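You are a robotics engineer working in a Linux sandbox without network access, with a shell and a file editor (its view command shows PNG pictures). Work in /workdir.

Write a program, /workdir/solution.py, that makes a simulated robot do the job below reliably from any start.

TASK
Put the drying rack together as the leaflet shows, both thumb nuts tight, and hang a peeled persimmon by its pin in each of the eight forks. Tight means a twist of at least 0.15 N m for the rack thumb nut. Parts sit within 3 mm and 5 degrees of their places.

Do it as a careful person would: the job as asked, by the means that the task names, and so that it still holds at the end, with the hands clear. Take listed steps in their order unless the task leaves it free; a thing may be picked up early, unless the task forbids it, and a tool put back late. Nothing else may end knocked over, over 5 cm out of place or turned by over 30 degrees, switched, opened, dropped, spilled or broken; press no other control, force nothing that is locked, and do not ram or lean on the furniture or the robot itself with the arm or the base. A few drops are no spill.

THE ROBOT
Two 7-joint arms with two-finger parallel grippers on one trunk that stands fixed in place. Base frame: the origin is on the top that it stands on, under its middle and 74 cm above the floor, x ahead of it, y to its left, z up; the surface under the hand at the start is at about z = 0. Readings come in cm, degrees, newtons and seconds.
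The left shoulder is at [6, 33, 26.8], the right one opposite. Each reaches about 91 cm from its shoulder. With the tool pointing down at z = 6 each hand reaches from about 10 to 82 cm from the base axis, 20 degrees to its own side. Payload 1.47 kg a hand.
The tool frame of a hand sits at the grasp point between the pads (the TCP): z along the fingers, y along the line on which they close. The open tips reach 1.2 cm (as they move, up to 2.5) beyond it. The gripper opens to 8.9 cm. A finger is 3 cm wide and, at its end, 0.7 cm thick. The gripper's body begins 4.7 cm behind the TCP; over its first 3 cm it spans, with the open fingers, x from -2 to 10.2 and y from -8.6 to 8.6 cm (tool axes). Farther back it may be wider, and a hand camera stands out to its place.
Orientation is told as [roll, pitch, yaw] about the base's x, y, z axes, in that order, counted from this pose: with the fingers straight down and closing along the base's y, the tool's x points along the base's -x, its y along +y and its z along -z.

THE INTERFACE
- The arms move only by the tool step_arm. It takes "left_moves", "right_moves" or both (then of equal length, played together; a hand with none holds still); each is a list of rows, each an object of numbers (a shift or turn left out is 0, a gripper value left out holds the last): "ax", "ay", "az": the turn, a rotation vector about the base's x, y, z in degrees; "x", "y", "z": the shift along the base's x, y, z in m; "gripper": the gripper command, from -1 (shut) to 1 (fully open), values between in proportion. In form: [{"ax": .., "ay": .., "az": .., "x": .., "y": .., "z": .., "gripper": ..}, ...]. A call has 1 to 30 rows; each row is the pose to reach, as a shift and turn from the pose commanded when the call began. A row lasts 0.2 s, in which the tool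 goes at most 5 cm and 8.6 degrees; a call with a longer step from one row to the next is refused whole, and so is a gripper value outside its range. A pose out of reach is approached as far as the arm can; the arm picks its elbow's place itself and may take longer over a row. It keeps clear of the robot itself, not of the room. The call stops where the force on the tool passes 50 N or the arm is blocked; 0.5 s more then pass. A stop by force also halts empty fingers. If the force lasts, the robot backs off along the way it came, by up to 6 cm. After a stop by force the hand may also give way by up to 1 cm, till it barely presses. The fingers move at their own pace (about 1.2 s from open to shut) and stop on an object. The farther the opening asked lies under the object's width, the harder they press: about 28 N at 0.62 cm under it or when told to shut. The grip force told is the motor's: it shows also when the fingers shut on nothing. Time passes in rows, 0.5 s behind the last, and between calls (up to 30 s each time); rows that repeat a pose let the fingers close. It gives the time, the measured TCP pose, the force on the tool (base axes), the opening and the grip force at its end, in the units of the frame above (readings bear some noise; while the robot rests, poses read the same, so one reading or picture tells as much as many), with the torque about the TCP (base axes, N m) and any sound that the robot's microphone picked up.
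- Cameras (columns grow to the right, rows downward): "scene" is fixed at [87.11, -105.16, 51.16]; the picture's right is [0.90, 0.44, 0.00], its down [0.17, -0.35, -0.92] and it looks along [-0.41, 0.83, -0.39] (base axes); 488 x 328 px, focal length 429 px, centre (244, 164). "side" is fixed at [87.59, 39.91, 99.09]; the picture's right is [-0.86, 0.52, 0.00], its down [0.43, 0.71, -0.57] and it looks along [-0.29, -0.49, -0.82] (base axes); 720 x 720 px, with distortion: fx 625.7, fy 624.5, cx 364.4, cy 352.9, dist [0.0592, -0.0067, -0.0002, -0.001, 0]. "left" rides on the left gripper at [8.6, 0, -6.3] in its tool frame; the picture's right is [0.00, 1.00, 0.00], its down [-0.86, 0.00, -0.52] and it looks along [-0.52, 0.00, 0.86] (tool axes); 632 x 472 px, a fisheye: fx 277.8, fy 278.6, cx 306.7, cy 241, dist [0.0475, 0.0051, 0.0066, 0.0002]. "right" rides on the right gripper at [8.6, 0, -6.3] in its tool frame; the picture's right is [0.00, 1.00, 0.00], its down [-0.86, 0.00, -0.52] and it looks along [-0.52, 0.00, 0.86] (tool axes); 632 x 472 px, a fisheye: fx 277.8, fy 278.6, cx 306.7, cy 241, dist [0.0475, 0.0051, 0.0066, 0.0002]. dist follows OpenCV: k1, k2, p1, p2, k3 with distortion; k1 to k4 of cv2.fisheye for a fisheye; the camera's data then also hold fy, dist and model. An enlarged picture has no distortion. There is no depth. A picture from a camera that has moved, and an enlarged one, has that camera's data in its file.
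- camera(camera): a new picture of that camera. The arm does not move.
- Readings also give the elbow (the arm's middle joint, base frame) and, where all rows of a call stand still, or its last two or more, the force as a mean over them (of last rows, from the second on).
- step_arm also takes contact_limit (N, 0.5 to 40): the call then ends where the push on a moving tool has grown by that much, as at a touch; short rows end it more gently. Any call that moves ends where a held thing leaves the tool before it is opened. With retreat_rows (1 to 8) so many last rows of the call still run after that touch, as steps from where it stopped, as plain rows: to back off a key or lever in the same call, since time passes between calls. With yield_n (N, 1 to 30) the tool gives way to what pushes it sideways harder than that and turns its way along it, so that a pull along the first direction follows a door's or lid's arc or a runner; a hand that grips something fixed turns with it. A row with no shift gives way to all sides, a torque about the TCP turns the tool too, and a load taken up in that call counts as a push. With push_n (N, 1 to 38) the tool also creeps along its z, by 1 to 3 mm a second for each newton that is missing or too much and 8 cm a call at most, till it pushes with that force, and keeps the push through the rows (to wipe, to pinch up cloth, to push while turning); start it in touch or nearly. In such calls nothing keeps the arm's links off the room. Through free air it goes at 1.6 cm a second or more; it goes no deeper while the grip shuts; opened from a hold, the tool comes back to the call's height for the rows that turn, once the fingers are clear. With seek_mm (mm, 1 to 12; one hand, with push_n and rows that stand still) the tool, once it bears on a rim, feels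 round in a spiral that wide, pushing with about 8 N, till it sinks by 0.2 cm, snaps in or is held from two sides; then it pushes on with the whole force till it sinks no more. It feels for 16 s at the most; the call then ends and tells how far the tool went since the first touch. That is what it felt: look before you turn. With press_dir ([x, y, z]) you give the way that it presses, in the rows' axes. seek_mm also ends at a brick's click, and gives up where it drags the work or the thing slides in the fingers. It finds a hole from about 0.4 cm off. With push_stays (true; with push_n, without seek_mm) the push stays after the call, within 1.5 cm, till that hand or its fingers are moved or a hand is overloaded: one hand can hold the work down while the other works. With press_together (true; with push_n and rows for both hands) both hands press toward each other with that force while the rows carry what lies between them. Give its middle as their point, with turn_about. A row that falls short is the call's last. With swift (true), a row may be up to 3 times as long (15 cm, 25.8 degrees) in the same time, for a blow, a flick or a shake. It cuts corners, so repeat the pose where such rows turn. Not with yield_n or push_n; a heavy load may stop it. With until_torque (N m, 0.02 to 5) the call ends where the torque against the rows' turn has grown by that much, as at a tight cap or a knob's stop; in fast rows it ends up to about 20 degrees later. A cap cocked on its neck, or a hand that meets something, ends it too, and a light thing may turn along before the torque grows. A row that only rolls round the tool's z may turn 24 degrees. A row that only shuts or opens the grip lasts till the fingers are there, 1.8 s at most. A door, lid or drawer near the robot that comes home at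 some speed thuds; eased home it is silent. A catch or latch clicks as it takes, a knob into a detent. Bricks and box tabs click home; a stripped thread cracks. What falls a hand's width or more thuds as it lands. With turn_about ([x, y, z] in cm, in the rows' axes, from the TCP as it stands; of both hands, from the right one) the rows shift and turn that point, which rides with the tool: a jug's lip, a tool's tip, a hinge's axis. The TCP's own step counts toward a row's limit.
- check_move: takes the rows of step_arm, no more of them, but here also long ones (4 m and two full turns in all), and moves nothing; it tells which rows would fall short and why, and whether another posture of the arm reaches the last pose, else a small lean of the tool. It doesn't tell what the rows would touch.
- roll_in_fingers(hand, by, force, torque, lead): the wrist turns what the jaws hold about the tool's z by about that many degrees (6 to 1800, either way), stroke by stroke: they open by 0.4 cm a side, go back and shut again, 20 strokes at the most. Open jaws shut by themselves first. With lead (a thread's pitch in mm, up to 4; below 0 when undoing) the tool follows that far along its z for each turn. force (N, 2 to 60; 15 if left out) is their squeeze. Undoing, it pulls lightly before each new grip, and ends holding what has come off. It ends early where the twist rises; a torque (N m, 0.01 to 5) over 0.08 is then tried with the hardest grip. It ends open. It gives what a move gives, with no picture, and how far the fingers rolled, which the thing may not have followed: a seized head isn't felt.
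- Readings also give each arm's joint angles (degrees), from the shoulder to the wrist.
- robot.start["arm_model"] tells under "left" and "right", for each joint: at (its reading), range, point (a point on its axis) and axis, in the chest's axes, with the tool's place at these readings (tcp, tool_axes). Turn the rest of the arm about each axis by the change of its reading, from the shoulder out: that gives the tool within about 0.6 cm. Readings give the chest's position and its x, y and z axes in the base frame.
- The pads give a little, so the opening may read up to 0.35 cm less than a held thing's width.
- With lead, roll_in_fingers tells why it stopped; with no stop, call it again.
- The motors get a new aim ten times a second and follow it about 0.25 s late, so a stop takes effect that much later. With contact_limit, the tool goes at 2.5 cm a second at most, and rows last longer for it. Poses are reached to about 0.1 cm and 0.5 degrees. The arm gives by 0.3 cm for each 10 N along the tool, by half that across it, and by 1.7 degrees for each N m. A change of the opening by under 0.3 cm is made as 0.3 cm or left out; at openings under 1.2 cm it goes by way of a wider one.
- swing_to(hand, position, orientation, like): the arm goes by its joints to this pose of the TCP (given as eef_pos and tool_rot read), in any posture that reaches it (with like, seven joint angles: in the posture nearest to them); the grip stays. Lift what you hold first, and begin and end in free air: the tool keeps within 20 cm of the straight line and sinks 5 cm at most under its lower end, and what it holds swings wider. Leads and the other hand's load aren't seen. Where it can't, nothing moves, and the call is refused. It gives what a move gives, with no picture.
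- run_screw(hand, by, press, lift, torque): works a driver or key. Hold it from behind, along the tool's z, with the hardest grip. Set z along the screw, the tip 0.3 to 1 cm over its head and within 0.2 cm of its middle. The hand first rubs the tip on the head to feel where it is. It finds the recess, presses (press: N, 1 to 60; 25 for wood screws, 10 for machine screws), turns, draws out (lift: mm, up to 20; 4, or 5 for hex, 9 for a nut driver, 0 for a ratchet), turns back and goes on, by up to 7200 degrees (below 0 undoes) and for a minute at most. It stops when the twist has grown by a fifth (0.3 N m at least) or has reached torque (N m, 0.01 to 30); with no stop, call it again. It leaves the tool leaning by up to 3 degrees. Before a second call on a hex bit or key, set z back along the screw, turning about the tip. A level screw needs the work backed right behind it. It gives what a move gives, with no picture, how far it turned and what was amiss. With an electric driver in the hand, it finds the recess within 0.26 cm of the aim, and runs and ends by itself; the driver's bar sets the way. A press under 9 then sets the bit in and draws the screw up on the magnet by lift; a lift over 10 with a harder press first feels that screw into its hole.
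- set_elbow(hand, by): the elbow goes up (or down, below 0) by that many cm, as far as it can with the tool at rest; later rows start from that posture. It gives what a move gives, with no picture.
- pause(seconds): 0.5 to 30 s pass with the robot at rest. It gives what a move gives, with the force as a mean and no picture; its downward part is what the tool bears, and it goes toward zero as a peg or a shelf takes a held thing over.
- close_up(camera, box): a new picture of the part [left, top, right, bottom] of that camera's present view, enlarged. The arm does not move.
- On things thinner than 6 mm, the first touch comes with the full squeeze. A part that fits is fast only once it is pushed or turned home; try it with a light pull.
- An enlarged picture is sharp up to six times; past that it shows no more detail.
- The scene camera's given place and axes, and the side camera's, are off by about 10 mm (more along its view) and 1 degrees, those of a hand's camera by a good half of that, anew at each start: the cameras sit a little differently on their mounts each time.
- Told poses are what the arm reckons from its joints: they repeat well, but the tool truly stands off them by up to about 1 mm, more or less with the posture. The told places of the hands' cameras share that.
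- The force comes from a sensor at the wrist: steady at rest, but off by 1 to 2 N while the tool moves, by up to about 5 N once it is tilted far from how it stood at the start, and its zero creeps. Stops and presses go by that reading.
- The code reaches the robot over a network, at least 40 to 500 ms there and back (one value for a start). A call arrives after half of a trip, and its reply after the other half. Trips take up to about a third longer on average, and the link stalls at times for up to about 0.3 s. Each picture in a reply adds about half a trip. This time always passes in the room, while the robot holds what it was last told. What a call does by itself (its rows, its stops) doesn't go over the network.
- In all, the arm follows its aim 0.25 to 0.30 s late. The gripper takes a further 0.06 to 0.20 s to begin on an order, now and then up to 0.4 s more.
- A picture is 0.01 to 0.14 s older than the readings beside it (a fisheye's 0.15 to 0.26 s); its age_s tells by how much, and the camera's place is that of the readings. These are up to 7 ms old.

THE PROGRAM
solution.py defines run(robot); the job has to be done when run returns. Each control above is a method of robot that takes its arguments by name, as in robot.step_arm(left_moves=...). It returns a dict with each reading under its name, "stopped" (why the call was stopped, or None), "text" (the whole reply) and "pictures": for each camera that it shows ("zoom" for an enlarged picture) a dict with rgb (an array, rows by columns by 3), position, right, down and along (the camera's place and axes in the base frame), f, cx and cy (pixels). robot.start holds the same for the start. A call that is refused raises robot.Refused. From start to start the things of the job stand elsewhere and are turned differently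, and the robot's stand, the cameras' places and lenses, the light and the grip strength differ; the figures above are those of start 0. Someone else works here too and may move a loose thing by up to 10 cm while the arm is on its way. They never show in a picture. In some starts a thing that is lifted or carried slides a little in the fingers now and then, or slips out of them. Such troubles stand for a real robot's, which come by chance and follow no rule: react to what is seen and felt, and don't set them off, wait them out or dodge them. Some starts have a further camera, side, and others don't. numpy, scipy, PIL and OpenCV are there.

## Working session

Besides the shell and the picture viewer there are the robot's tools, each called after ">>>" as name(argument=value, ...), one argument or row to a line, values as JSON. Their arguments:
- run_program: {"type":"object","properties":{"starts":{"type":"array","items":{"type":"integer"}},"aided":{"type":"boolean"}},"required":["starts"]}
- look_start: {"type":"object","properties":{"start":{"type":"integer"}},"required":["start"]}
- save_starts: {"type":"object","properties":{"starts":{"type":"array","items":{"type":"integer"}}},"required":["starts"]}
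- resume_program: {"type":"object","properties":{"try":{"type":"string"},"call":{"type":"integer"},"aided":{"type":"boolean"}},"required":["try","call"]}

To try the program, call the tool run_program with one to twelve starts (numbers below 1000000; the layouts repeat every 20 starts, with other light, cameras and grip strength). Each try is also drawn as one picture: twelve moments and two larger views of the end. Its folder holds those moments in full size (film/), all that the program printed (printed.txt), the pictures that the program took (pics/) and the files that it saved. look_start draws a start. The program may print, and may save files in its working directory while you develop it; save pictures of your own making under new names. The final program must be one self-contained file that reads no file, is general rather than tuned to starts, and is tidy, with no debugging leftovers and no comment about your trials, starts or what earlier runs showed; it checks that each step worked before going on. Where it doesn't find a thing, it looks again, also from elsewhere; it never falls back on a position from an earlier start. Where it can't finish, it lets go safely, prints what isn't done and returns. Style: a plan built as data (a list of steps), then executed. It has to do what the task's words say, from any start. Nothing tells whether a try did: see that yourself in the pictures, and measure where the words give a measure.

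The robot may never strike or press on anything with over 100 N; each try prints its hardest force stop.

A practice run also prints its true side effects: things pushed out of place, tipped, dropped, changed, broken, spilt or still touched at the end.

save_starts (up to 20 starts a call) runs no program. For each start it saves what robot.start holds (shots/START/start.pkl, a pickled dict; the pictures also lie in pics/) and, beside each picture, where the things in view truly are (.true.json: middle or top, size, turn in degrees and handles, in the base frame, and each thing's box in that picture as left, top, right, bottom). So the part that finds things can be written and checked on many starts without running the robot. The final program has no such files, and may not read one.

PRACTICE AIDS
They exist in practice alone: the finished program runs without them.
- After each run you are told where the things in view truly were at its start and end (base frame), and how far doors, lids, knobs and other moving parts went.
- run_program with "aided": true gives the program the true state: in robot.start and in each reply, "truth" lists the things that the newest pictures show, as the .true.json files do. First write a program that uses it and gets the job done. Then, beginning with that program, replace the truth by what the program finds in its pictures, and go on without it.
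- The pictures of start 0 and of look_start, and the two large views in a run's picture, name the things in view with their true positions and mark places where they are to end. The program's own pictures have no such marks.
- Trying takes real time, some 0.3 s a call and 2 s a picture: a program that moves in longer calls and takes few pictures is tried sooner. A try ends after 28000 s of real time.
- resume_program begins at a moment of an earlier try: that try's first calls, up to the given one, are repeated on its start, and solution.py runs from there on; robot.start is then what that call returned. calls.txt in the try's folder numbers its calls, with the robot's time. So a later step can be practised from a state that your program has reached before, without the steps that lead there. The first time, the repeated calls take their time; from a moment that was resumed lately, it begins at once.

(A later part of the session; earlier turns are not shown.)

```bash
cd /workdir && cp -r src /tmp/src_w11a && cat dev/mk.sh && wc -l src/* && cat src/80_plan.py && cat src/70_job.py
```

```text
#!/bin/sh
cd /workdir; if [ -z "$1" ]; then cat src/*.py > solution.py; else cat src/*.py dev/devtools.py "$@" > solution.py; fi; python3 -m py_compile solution.py
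    19 src/00_head.py
    95 src/10_geometry.py
   126 src/20_shapes.py
   106 src/25_parts.py
   261 src/30_views.py
   134 src/35_overhead.py
   153 src/37_kinds.py
    89 src/38_recognise.py
   351 src/40_arms.py
   210 src/50_scene.py
   290 src/60_planning.py
   537 src/70_job.py
    65 src/80_plan.py
  2436 total
# ------------------------------------------------------------------ the plan

@dataclass
class Step:
    """One step of the plan. The steps after a vital one can't be done without it."""

    text: str
    action: object
    arguments: tuple = ()
    vital: bool = True
    attempts: int = 14


ENDING = [Step("setting down what is in hand", Job.empty_hand, attempts=3), Step("clearing the hands", Job.retire, attempts=3)]


def rack_places():
    ends = list(zip(("first", "second"), (-POST_PITCH, POST_PITCH)))
    hanging = RAIL_SEAT + FORK_TOP - (FRUIT_HEIGHT - HEAD_THICK)
    return ([Place(f"the {name} socket", POSTS, vec(x, 0, BASE_TOP), 4.6 * UP) for name, x in ends]
            + [Place("the posts", RAILS, vec(0, 0, RAIL_SEAT), 4.3 * UP)]
            + [Place(f"the {name} stud", NUTS, vec(x, 0, RAIL_SEAT + RAIL_THICK), 2.6 * UP) for name, x in ends]
            + [Place(f"fork {number}", FRUITS, vec(x, side * FORK_SEAT, hanging), vec(0, side * 5.5, 1.8), 8.0)
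               for number, (side, x) in enumerate(itertools.product((-1, 1), FORK_PLACES), 1)])


def make_plan(places):
    plan = [Step("unfolding the arms", Job.unfold_arms, attempts=3),
            Step("mapping the table", Job.map_table, attempts=4),
            Step("counting the parts", Job.count_parts, vital=False, attempts=3)]
    actions = {POSTS: (Job.mount, Job.set_post), RAILS: (Job.mount, Job.lay_rail),
               NUTS: (Job.tighten, Job.start_nut), FRUITS: (Job.mount, Job.hang)}
    for place in places:
        action, put = actions[place.kind]
        plan.append(Step(f"the {place.kind.name} at {place.name}", action, (place, put), vital=place.kind is not FRUITS))
    forks = [place for place in places if place.kind is FRUITS]
    return plan + [Step(f"a last look at {fork.name}", Job.mount, (fork, Job.hang), vital=False, attempts=4) for fork in forks]


def carry_out(job, step):
    """Tries the step, and again after each trouble. Gives whether it worked."""
    for failures in range(step.attempts):
        try:
            if failures:
                job.recover(failures)
            step.action(job, *step.arguments)
            return True
        except Trouble as trouble:
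            print(f"{step.text}: {trouble}")
    return False


def run(robot):
    places = rack_places()
    job = Job(robot, places)
    for step in make_plan(places):
        if not carry_out(job, step) and step.vital:
            break
    for step in ENDING:
        carry_out(job, step)
    undone = [place for place in places if not (place.tight if place.kind is NUTS else place.seen)]
    for kind, group in itertools.groupby(undone, lambda place: place.kind):
        print(f"Not done: the {kind.name} at {', '.join(place.name for place in group)}.")
    if not undone:
        print("The rack is built and all eight persimmons hang in it.")
# ------------------------------------------------------------------ the work

PECKS = sorted((0.11 * vec(i, j, 0) for i in range(-3, 4) for j in range(-3, 4)), key=norm)[:37]
TIGHT_TWIST, HEAD_OVER_FORK = 0.26, 0.95


class Job:
    """The two arms, what they know of the scene, and what they can do in it."""

    def __init__(self, robot, places):
        self.link = Link(robot)
        self.scene = Scene(places)
        self.arms = [Arm(self.link, name, self.scene) for name in ("right", "left")]
        self.hold = None
        self.outlook = 0

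    # -- moving and looking

    def switch_to(self, arm):
        """Makes it the working arm, with the other one out of its way."""
        if arm is not self.arm:
            self.park(self.arm)
            self.arm = arm

    def travel(self, arm, goal):
        self.switch_to(arm)
        if arm.swivel > 48.0 and not self.hold:
            self.park(arm)
        self.move(arm, goal)

    def move(self, arm, goal):
        """Goes round what is known to be there, gently where the hand has little room."""
        legs = way_to(self.scene, arm, goal, self.hold) if self.scene.mapped else [(False, arm.route(arm.aim, goal))]
        for tight, group in itertools.groupby(legs, lambda leg: leg[0]):
            arm.follow([pose for _, poses in group for pose in poses], tight)

    def park(self, arm):
        """Takes the hand out of the way, and straightens the arm there."""
        self.arm = arm
        spot = vec(43.0, 46.0 * arm.side, 35.0)
        if norm(arm.aim.p - spot) > 1.0:
            self.move(arm, arm.posed(spot))
        if arm.swivel > 25.0:
            arm.raise_elbow()
            arm.unfold(spot)

    def sweep(self, arm):
        """Wide pictures of the arm's half of the table; each outlook takes them from other places."""
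        x, yaw, ys = ((56.0, 180.0, (50.0, 28.0, 6.0)), (46.0, 180.0 + 50.0 * arm.side, (40.0, 18.0, -4.0)),
                      (50.0, 180.0 - 70.0 * arm.side, (36.0, 16.0, 0.0)))[self.outlook % 3]
        views = []
        for y in ys:
            self.travel(arm, Pose(arm.within_reach([x, y * arm.side, 32.0]), tool_axes(yaw)))
            views.append(arm.wide_view())
        return views

    def survey(self):
        views = [view for arm in sorted(self.arms, key=lambda arm: arm is not self.arm) for view in self.sweep(arm)]
        self.scene.follow_base(views)
        self.scene.find_furniture(views)
        self.scene.find_loose(views)

    def calibrate(self, arm):
        """Finds how the hand's camera sits on its mount, from pictures of the base."""
        views = []
        for twist, offset in ((0, (0, 0, 26)), (-115, (0, 0, 21)), (-55, (-3, 5, 27)), (55, (0, 0, 20)), (115, (-3, -5, 25))):
            self.travel(arm, arm.posed(arm.within_reach(self.scene.base.p + offset), twist))
            views.append(arm.close_view(self.scene.base.at(BASE.points), 1.5))
        arm.lens.offset = Pose()
        self.scene.base, shown = calibrate(arm.lens, views, self.scene.base)
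        if min(shown) < 0.45:
            arm.lens.offset = Pose()
            raise Trouble(f"the {arm.name} camera's pictures of the base don't agree")

    def unfold_arms(self):
        for arm in self.arms:
            x, y, _ = arm.aim.p
            arm.slide(vec(max(x, 36.0), y, 36.0))
            arm.slide(vec(43.0, 35.0 * arm.side, 36.0))
        for arm in self.arms:
            arm.unfold(vec(43.0, 46.0 * arm.side, 35.0))
            arm.grip(FULL_OPENING)

    def map_table(self):
        scene = self.scene
        sweeps = [self.sweep(arm) for arm in self.arms]
        views = sum(sweeps, [])
        scene.find_base(*sweeps)
        for arm in reversed(self.arms):
            self.calibrate(arm)
        scene.find_furniture(views)
        scene.find_loose(views)
        scene.holders = [thing.pose for thing in scene.loose if thing.kind is POSTS and thing.pose.tilt < 30.0]
        rail = next((thing.pose for thing in scene.loose if thing.kind is RAILS), None)
        if not rail:
            raise Trouble("the rail isn't to be seen")
        rests = [tray @ level(0.0, side * BEARERS_ASIDE, TRAY_RIM) for tray in scene.trays for side in (-1, 1)]
        scene.bearers = min([*rests, rail], key=lambda rest: 12.0 if rest is rail else norm(rest.p - rail.p))
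        scene.first_views = views

    def count_parts(self):
        if missing := self.scene.missing():
            raise Trouble(f"not every {', '.join(missing)} is to be seen")

    def look_at(self, arm, shape, pose, but=None, border=1.0):
        """An enlarged picture of a thing, with what hides parts of it."""
        view = arm.close_view(pose.at(shape.points), border).behind(self.scene.screens(pose.p, but))
        view.screens = [(other, at) for other, at in view.screens if not (other is shape is BASE)]
        return view

    # -- taking a part

    def choose(self, place):
        """The part for this place: one that has fallen, else one that leaves the places after it well served."""
        scene = self.scene
        things = [thing for thing in scene.loose if thing.kind is place.kind]
        if not things:
            raise Trouble(f"no loose {place.kind.name} is to be seen")
        for thing in things:
            if thing.shown > 0.4 and (thing.pose.tilt > 20.0 or thing.pose.p[2] > TRAY_RIM):
                return thing
        later = scene.places[scene.places.index(place):]
        waiting = [other for other in later if other.kind is place.kind and not other.seen][:len(things)]
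        costs = [[min(effort(scene, arm, thing, other) for arm in self.arms) for thing in things] for other in waiting]
        return things[linear_sum_assignment(costs)[1][0]]

    def inspect(self, arm, thing):
        """Finds from near how the thing lies, from three sides unless it plainly stands. Gives the pictures."""
        kind, views = thing.kind, []
        arm.grip(FULL_OPENING)
        for border in (2.0, 3.0, 3.0):
            self.travel(arm, vantage(self.scene, arm, kind.shape, thing.pose, thing, 8.0, views))
            views.append(self.look_at(arm, kind.shape, thing.pose, thing, border))
            pose, shown = locate(kind.shape, [thing.pose, *thing.guesses], views, RESTING)
            if pose.tilt < 3.5 and shown > 0.55 and (kind is not NUTS or len(views) > 1):
                break
        else:
            pose, shown = max((pose, shown), recognise(thing, views, self.scene.floor(thing.middle)), key=lambda pair: pair[1])
        if shown < 0.42 or not self.scene.allows(thing, pose):
            self.scene.mistaken.append((kind, thing.middle))
            raise Trouble(f"the {kind.name} isn't where it was seen")
        thing.pose = Pose(pose.p, spin(heading(pose.R[:, 2])) @ turn([0, pose.tilt, 0])) if kind is FRUITS else pose
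        return views

    def take(self, grasp, views):
        arm, thing, grip, kind = grasp.arm, grasp.thing, grasp.grip, grasp.thing.kind
        self.scene.missed.append(grasp.tool)
        arm.grip(grasp.opening)
        self.travel(arm, backed(grasp.tool, grasp.standoff))
        near = self.look_at(arm, kind.shape, thing.pose, thing)
        thing.pose = self.settled(thing, [view for view in views if view.lens is arm.lens] + [near])
        if near.clear(thing.cloud).mean() > 0.3 and support(kind.shape, thing.pose, [near], 0.1) < 0.28:
            raise Trouble(f"the {kind.name} has moved")
        arm.go(backed(grasp.tool, grasp.standoff))
        if arm.feel(grasp.tool.p - arm.aim.p, 4.0, 0.4):
            short = norm(arm.aim.p - grasp.tool.p)
            arm.go(backed(arm.aim, 0.2) if short < 0.2 else backed(grasp.tool, grasp.standoff), stride=1.0)
            if short >= 0.2:
                raise Trouble(f"the fingers met something at the {kind.name}")
        arm.grip(max(0.0, grip.width - kind.pinch))
        self.scene.loose.remove(thing)
        held = arm.pose.inverse() @ thing.pose
        self.hold = Hold(arm, kind, grip, held.shifted([0.0, -held.at(grip.tips.p)[1], 0.0]), thing.pose)
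        if not self.still_held():
            self.hold = None
            arm.grip(grasp.opening)
            arm.go(backed(grasp.tool, grasp.standoff), stride=1.0)
            raise Trouble(f"the fingers didn't close on the {kind.name}")
        self.scene.missed.pop()
        arm.go(arm.aim.shifted(2.0 * UP), stride=1.0)
        if grip.handle.swings and thing.pose.tilt > 20.0:
            arm.go(backed(arm.aim, 3.5), stride=0.5)
            self.look_in_hand()

    def settled(self, thing, views):
        """The thing's pose from several views; one that all but stands upright on its floor is taken to."""
        shape = thing.kind.shape
        pose = fit(shape, thing.pose, views, leeway(0.4, 4.0), (0.4, 0.25, 0.15))
        if pose.tilt < 3.5:
            floor = self.scene.floor(pose.p)
            prior = level(*pose.p[:2], floor if abs(pose.p[2] - floor) < 0.25 else pose.p[2], pose.yaw)
            pose = fit(shape, pose, views, ON_TABLE, (0.2, 0.12), prior)
        return pose

    def still_held(self):
        arm = self.hold.arm
        return arm.squeeze > 2.0 and abs(arm.opening - self.hold.grip.width) < 0.35

    def check_hold(self):
        if not self.still_held():
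            raise Trouble(f"the {self.hold.kind.name} isn't in the fingers")

    def look_in_hand(self):
        """Measures how the part sits in the fingers: it may have slid along them, and swung about their line."""
        self.check_hold()
        hold, shape = self.hold, self.hold.kind.shape
        pose, axes = hold.now, hold.arm.pose.R
        pivot = pose.at(hold.grip.pivot)
        sag = between(pose.R[:, 2], UP) @ axes[:, 1] if hold.grip.handle.swings else 0.0
        angles = np.linspace(0.0, sag, 1 + round(abs(sag) / 12))
        guesses = [Pose(pivot, turn(angle * axes[:, 1])) @ Pose(-pivot) @ pose for angle in angles]
        view = hold.arm.close_view([guess.at(shape.points) for guess in guesses], 1.5)

        def refined(guess):
            swing = about(guess.p - pivot) @ np.r_[0, 0, 0, 1.5 * axes[:, 1]]
            return search(shape, guess, [view], [(np.r_[0.1 * axes[:, 2], 0, 0, 0], 15), (swing, 8)], 2.4)

        starts = [pose] + [found for found, _ in sorted(map(refined, guesses), key=lambda pair: -pair[1])[:3]]
        fits = [fit(shape, start, [view], leeway((0.1, 0.05, 0.1), (0.7, 2.0, 0.7), axes, pivot - start.p)) for start in starts]
        shown = [support(shape, found, [view]) + 0.03 * (found is fits[0]) for found in fits]
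        if max(shown) < 0.3:
            raise Trouble(f"the {hold.kind.name} doesn't show in the fingers as it should")
        hold.pose = hold.arm.pose.inverse() @ fits[np.argmax(shown)]

    def let_go(self, spare=1.6):
        """Opens the fingers and draws them back."""
        hold, self.hold = self.hold, None
        arm = hold.arm
        depth = tip_reach(hold.grip.width) - hold.pose.at(hold.kind.shape.cloud)[:, 2].min()
        arm.grip(hold.grip.width + spare)
        arm.go(backed(arm.aim, depth + 1.5), stride=1.0)

    def landing(self, arm, kind, held, start, foresight=0):
        """A pose at which the arm, from the start pose, can set down a part held that way, or None."""
        poses = list(itertools.islice(landings(self.scene, arm, kind, held, start), max(10, foresight)))
        promising = (pose for pose in poses[:foresight] if leads_on(self.scene, self.arms, Thing(kind, pose)))
        for pose in itertools.islice(itertools.chain(promising, poses), 12):
            tool = pose @ held.inverse()
            if arm.could_go(start, start.shifted(6.0 * UP), tool.shifted(8.0 * UP), tool, backed(tool, 6.0)):
< truncated lines 313-332 >
...d(self.arms, key=lambda arm: effort(self.scene, arm, thing, place)):
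                for grasp in grasps(self.scene, arm, thing, thing.kind.top_grips):
                    if seats(self.scene, arm, place, grasp.grip.tool(Pose()).inverse()):
                        return grasp

    def odd_grasp(self, thing, margin):
        """A grasp from any side after which the thing can be set down elsewhere, as upright as may be; or None."""
        grips = list(odd_grips(thing, self.scene.floor(thing.middle)))
        options = [list(itertools.islice(grasps(self.scene, arm, thing, grips, margin), 16)) for arm in self.arms]
        second_best = None
        for grasp in (grasp for some in sorted(filter(None, options), key=lambda some: some[0].cost) for grasp in some):
            arm, grip = grasp.arm, grasp.grip
            self.switch_to(arm)
            if arm.could_go(backed(grasp.tool, grasp.standoff), grasp.tool):
                pose = Pose() if grip.handle.swings else self.landing(arm, thing.kind, grip.tool(Pose()).inverse(), grasp.tool)
                if pose and pose.tilt < grip.rest_tilt + 16.0 and (not second_best or pose.tilt < thing.pose.tilt - 15.0):
                    return grasp
                second_best = second_best or pose and grasp
        return second_best

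    def fetch(self, place):
        """Takes a part for the place, after standing it up, handing it on or clearing round it where that has to be."""
        blocked = []
        for _ in range(10):
            thing = self.scene.neighbour(blocked[-1], blocked) if blocked else self.choose(place)
            thing, margin = (thing, CLEAR_MARGIN) if thing else (blocked[0], BRUSHING_MARGIN)
            grasp = self.direct_grasp(thing, place)
            views = self.inspect(grasp.arm if grasp else min(self.arms, key=lambda arm: norm(arm.shoulder - thing.middle)), thing)
            if grasp := self.direct_grasp(thing, place):
                return self.take(grasp, views)
            blocked.append(thing)
            if grasp := self.odd_grasp(thing, margin):
                self.take(grasp, views)
                self.put_aside()
                blocked.clear()
            elif margin == BRUSHING_MARGIN:
                self.scene.mistaken.append((thing.kind, thing.middle))
                raise Trouble(f"there is no way to take the {place.kind.name} as it lies")
        raise Trouble(f"the {place.kind.name} doesn't come to lie well")

    # -- placing a part

    def present(self, place):
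        """Brings a part to where it is put in from, and measures it there. Gives its seat in the base's frame."""
        if not any(seats(self.scene, arm, place, place.kind.top_grips[0].tool(Pose()).inverse()) for arm in self.arms):
            raise Trouble(f"neither hand gets at {place.name}")
        if self.hold and self.hold.grip not in place.kind.top_grips:
            self.put_aside()
        if not self.hold:
            self.fetch(place)
        hold = self.hold
        options = seats(self.scene, hold.arm, place, hold.pose)
        if not options:
            raise Trouble(f"the {hold.arm.name} hand doesn't reach {place.name}")
        self.travel(hold.arm, hold.arm.eased(hold.tool(self.scene.base @ options[0].shifted(place.approach)), 2.0 * place.lean))
        self.look_in_hand()
        return options[0]

    def measure(self, shape, pose, points, stiffness, but=None):
        """The pose of a thing beyond the part in hand, from a picture of some of its points."""
        hold = self.hold
        screens = [(other, at) for other, at in self.scene.screens(pose.p, but) if other is not shape]
        view = hold.arm.close_view(pose.at(points)).behind(screens + [(hold.kind.shape, hold.now)])
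        for reach, turning in ((0.6, 1.0), (1.4, 3.0)):
            found, shown = locate(shape, [pose], [view], stiffness, reach, turning, (0.25, 0.15, 0.1))
            if shown > 0.42:
                return found
        raise Trouble("the rack isn't where it was seen")

    def touch(self, pose, above=0.35, below=0.9):
        """Lowers the part from over the pose till it touches. Gives the height that it got to."""
        arm, start = self.hold.arm, self.hold.tool(pose.shifted(above * UP))
        arm.go(arm.aim.shifted(max(0.0, start.p[2] - arm.aim.p[2]) * UP), start, stride=1.0)
        if arm.force[2] > 6.0:
            raise Trouble(f"the {self.hold.kind.name} bears on something where it should hang free")
        arm.feel(-(above + below) * UP, 3.0, 0.1)
        self.check_hold()
        return self.hold.now.p[2]

    def feel_rim(self, pose, aside):
        """The pose at the height at which the part, held a little aside, meets the rim. If that is early, it has slid."""
        height = self.touch(pose.shifted(aside), 1.5, 0.8)
        if height > pose.p[2] + 0.3:
            self.arm.go(self.arm.aim.shifted(UP), stride=1.0)
            self.look_in_hand()
            height = self.touch(pose.shifted(aside), 1.5, 0.8)
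        if height < pose.p[2] - 0.6:
            raise Trouble("the part meets nothing where it should")
        return pose.shifted((height - pose.p[2]) * UP)

    def peck(self, rim, sink, below=0.9):
        """Tries the part at spots round the rim pose; yields each at which it goes deeper by sink."""
        for offset in PECKS:
            spot = rim.shifted(self.hold.arm.aim.R @ offset * [1, 1, 0])
            if self.touch(spot, below=below) < rim.p[2] - sink:
                yield spot
        raise Trouble(f"the {self.hold.kind.name} doesn't go in")

    def press_down(self, height):
        """Presses lightly, giving way sideways. Gives whether the part got down to that height."""
        for _ in range(3):
            before = self.hold.now.p[2]
            self.hold.arm.step([STILL] * 15, push_n=6.0, yield_n=1.0)
            self.check_hold()
            if before - self.hold.now.p[2] < 0.1 or self.hold.now.p[2] < height + 0.08:
                break
        return self.hold.now.p[2] < height + 0.2

    def leave(self, place, pose):
        place.seen = self.scene.base.inverse() @ pose
        self.scene.tried_spots.clear()
        self.let_go()

    def set_post(self, place):
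        seat, scene = self.present(place), self.scene
        socket = place.seat + [[x, y, 1.5] for x in (-4, 4) for y in (-4, 4)]
        scene.base = self.measure(BASE, scene.base, socket, leeway((0.5, 0.5, 0.03), (0.1, 0.1, 0.7)))
        depth = SOCKET_TOP - BASE_TOP
        rim = self.feel_rim((scene.base @ seat).shifted(depth * UP), 0.7 * self.arm.aim.R[:, 1])
        for _ in self.peck(rim, 0.1):
            if self.press_down(rim.p[2] - depth):
                return self.leave(place, scene.base @ seat)
            if self.hold.now.p[2] < rim.p[2] - 0.8:
                raise Trouble("the post doesn't go all the way down")

    def lay_rail(self, place):
        """Tilts the rail a little, so that its holes find the studs one after the other."""
        seat, scene = self.present(place), self.scene
        scene.base = self.measure(BASE, scene.base, BASE.points, leeway((0.5, 0.5, 0.03), (0.1, 0.1, 1.5)))
        flat, depth, dip = scene.base @ seat, POST_LENGTH - POST_WOOD, 0.3
        tilted = flat.nudged(np.r_[(depth + dip) * UP, flat.R[:, 1] * math.degrees(dip / POST_PITCH)])
        rim = self.feel_rim(tilted, 0.9 * flat.R[:, 0])
        first = next(self.peck(rim, dip, 2 * dip + 0.8))
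        if self.hold.now.p[2] > rim.p[2] - 3 * dip:
            first = next(self.peck(first.shifted(-2 * dip * UP), dip, 0.8))
        self.arm.go(self.hold.tool(Pose([*first.p[:2], self.hold.now.p[2]], flat.R)))
        self.arm.feel(-depth * UP, 4.0, 0.2)
        if not self.press_down(max(rim.p[2] - dip - depth, flat.p[2])):
            raise Trouble("the rail doesn't go down on the posts")
        self.leave(place, flat)

    def rail_pose(self, points):
        """The mounted rail, measured past the part in hand about those of its points."""
        place, = self.scene.placed(RAILS)
        pose = self.scene.base @ place.seen
        stiffness = leeway((0.3, 0.3, 0.04), (1.0, 0.2, 1.0), pose.R)
        pose = self.measure(RAIL, pose, place.seen.local(points), stiffness, place)
        place.seen = self.scene.base.inverse() @ pose
        return pose

    def start_nut(self, place):
        seat, scene = self.present(place), self.scene
        rail = self.rail_pose(place.seat + [[x, y, 0] for x in (-5, 5) for y in (-5, 5)])
        holes = [rail.at([x, 0.0, RAIL_THICK]) for x in (-POST_PITCH, POST_PITCH)]
        hole = min(holes, key=lambda p: norm(p - scene.base.at(place.seat)))
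        tip = Pose(hole + (POST_LENGTH - POST_WOOD - RAIL_THICK) * UP, (scene.base @ seat).R)
        rim = self.feel_rim(tip, 0.6 * self.arm.aim.R[:, 1])
        next(self.peck(rim, 0.3))
        self.leave(place, Pose(hole + NUT_RIDE * UP, tip.R))

    def stroke(self, arm, rate):
        """Turns the nut by half a turn, in small steps once it bears. Gives whether it got tight."""
        start, zero = arm.aim, arm.read("ft_torque")[2]
        if not arm.roll(180.0, rate, until_torque=0.08):
            return False
        while (left := wrap(arm.aim.yaw - start.yaw + 90.0) + 90.0) > 1.0:
            if abs(arm.read("ft_torque")[2] - zero) > TIGHT_TWIST:
                return True
            arm.roll(min(left, 2.5), 2.5)
        return False

    def tighten(self, place, put):
        """Puts a nut on the stud if there is none, and turns it down half a turn at a time."""
        self.mount(place, put)
        arm = self.arm
        grip = min(NUTS.top_grips[:8], key=lambda grip: abs(arm.twist(grip.tool(self.scene.base @ place.seen)) - 90.0))
        home = grip.tool(self.scene.base @ place.seen)
        self.travel(arm, backed(home, 2.5))
        arm.grip(NUT_FLATS + 1.4)
        if arm.feel(home.p - arm.aim.p, 4.0, 0.4):
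            raise Trouble("the fingers met something at the nut")
        for _ in range(20):
            arm.go(grip.tool(self.scene.base @ place.seen))
            arm.grip(0.0)
            if abs(arm.opening - NUT_FLATS) > 0.3:
                raise Trouble("the nut isn't between the fingers")
            start = arm.aim
            tight = self.stroke(arm, 22.5 if place.seen.p[2] > place.seat[2] + 1.5 * NUT_PITCH else 10.0)
            arm.grip(NUT_FLATS + 1.4)
            if tight:
                place.seen = Pose([*place.seen.p[:2], place.seat[2]], spin(arm.aim.yaw - start.yaw) @ place.seen.R)
                arm.go(backed(arm.aim, 3.0), stride=1.0)
                place.tight = True
                return self.confirm(place, arm)
            arm.roll(-180.0, 22.5)
            place.seen.p[2] = max(place.seat[2], place.seen.p[2] - NUT_PITCH / 2)
        raise Trouble("the nut doesn't get tight")

    def hang(self, place):
        """Slides the pin into the fork and lets it down by opening: fingers that touch the fork would squeeze harder."""
        seat, scene = self.present(place), self.scene
        rail = self.rail_pose([place.seat + [x, y, FRUIT_HEIGHT] for x in (-9, 9) for y in (-4, 2)])
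        hold, arm = self.hold, self.arm
        forks = [rail.at([x, y, FORK_TOP]) for x in FORK_PLACES for y in (-FORK_SEAT, FORK_SEAT)]
        fork = min(forks, key=lambda p: norm((p - scene.base.at(place.seat))[:2]))
        outward = rail.R[:, 1] * np.sign(rail.local(fork)[1])
        hung = Pose(fork - (FRUIT_HEIGHT - HEAD_THICK) * UP, (scene.base @ seat).R)
        raised = hung.shifted(HEAD_OVER_FORK * rail.R[:, 2])
        outside = arm.eased(hold.tool(raised.shifted(4.5 * outward)), 2.0 * place.lean)
        mouth = arm.eased(hold.tool(raised.shifted(2.75 * outward)), place.lean)
        arm.go(outside, mouth, stride=0.7)
        for limit in (2.5, 3.0):
            arm.feel(mouth.p - 2.75 * outward - arm.aim.p, limit, 0.3)
            self.check_hold()
            if (hold.now.at(hold.grip.pivot) - fork) @ outward < 0.4:
                break
        else:
            arm.go(mouth, outside, stride=1.0)
            raise Trouble("the pin doesn't slide into the fork")
        self.leave(place, hung)

    def arm_for(self, place):
        """The working arm if it reaches over the place, else the other."""
        over = self.scene.base.at([*place.seat[:2], RAIL_SEAT + 10.0])
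        return max(self.arms, key=lambda arm: min(arm.spare_reach(arm.posed(over)), 0.8) + 0.01 * (arm is self.arm))

    def confirm(self, place, arm):
        """Looks whether the part sits in its place, and notes how."""
        scene, shape = self.scene, place.kind.shape
        self.empty_hand()
        for height in (7.0, 12.0):
            pose = scene.base @ place.seen
            arm.grip(FULL_OPENING)
            self.travel(arm, vantage(scene, arm, shape, pose, place, height))
            view = self.look_at(arm, shape, pose, place)
            found, shown = locate(shape, [pose], [view], leeway((0.3, 0.3, 0.04), (1.5, 1.5, 5.0)), 0.8)
            if shown > 0.35 and norm(found.p - pose.p) < 0.55:
                place.seen = scene.base.inverse() @ found
                return
            scene.follow_base([arm.wide_view()])
        place.seen, place.tight = None, False
        raise Trouble(f"the {place.kind.name} doesn't sit in {place.name}")

    def mount(self, place, put):
        """Puts a part in the place if none is there yet, and looks at it."""
        if not place.seen:
            put(self, place)
        self.confirm(place, self.arm_for(place))

    # -- when something went wrong

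    def back_off(self):
        """Raises the working hand, and opens it if it holds nothing."""
        arm = self.arm
        if self.hold and not self.still_held():
            self.scene.note_fall(self.hold.kind, self.hold.now)
            self.hold = None
        if not self.hold and arm.opening < 3.0:
            arm.grip(arm.opening + 1.4)
        outs = filter(arm.could_go, (backed(arm.aim, 4.0), arm.aim.shifted(4.0 * UP), arm.aim.shifted(2.0 * UP)))
        if arm.aim.p[2] < EMPTY_HAND_HEIGHT and (out := next(outs, None)):
            arm.feel(out.p - arm.aim.p, 8.0)

    def recover(self, failures):
        """Gets clear and looks round; a part in hand is tried twice before it is set down and taken anew."""
        self.back_off()
        self.outlook = failures // 2 if self.scene.mapped else failures
        if self.hold and failures % 2:
            self.scene.follow_base([self.arm.wide_view().behind([(self.hold.kind.shape, self.hold.now)])])
        elif self.scene.mapped:
            if self.hold:
                self.put_aside()
            self.survey()

    def empty_hand(self):
        if self.hold:
            self.back_off()
        if self.hold:
            self.put_aside()

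    def retire(self):
        """Takes the hands out of the way; a part that is still in one is lowered where it is."""
        if self.hold:
            self.arm.feel(-self.hold.now.p[2] * UP, 3.0)
            self.let_go()
        self.park(self.arm)
```

```bash
cd /workdir && dev/mk.sh && python3 dev/unused.py; wc -l solution.py; grep -n "truth\|open(" solution.py; cp solution.py /tmp/sol_clean_w12a.py; sed -n 305,335p src/70_job.py
```

```text
unused ['_', 'run']
2437 lines; over 130: 0 over 140 0 over 120 56
2436 solution.py
        self.look_in_hand()
        return options[0]

    def measure(self, shape, pose, points, stiffness, but=None):
        """The pose of a thing beyond the part in hand, from a picture of some of its points."""
        hold = self.hold
        screens = [(other, at) for other, at in self.scene.screens(pose.p, but) if other is not shape]
        view = hold.arm.close_view(pose.at(points)).behind(screens + [(hold.kind.shape, hold.now)])
        for reach, turning in ((0.6, 1.0), (1.4, 3.0)):
            found, shown = locate(shape, [pose], [view], stiffness, reach, turning, (0.25, 0.15, 0.1))
            if shown > 0.42:
                return found
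        raise Trouble("the rack isn't where it was seen")

    def touch(self, pose, above=0.35, below=0.9):
        """Lowers the part from over the pose till it touches. Gives the height that it got to."""
        arm, start = self.hold.arm, self.hold.tool(pose.shifted(above * UP))
        arm.go(arm.aim.shifted(max(0.0, start.p[2] - arm.aim.p[2]) * UP), start, stride=1.0)
        if arm.force[2] > 6.0:
            raise Trouble(f"the {self.hold.kind.name} bears on something where it should hang free")
        arm.feel(-(above + below) * UP, 3.0, 0.1)
        self.check_hold()
        return self.hold.now.p[2]

    def feel_rim(self, pose, aside):
        """The pose at the height at which the part, held a little aside, meets the rim. If that is early, it has slid."""
        height = self.touch(pose.shifted(aside), 1.5, 0.8)
        if height > pose.p[2] + 0.3:
            self.arm.go(self.arm.aim.shifted(UP), stride=1.0)
            self.look_in_hand()
            height = self.touch(pose.shifted(aside), 1.5, 0.8)
```

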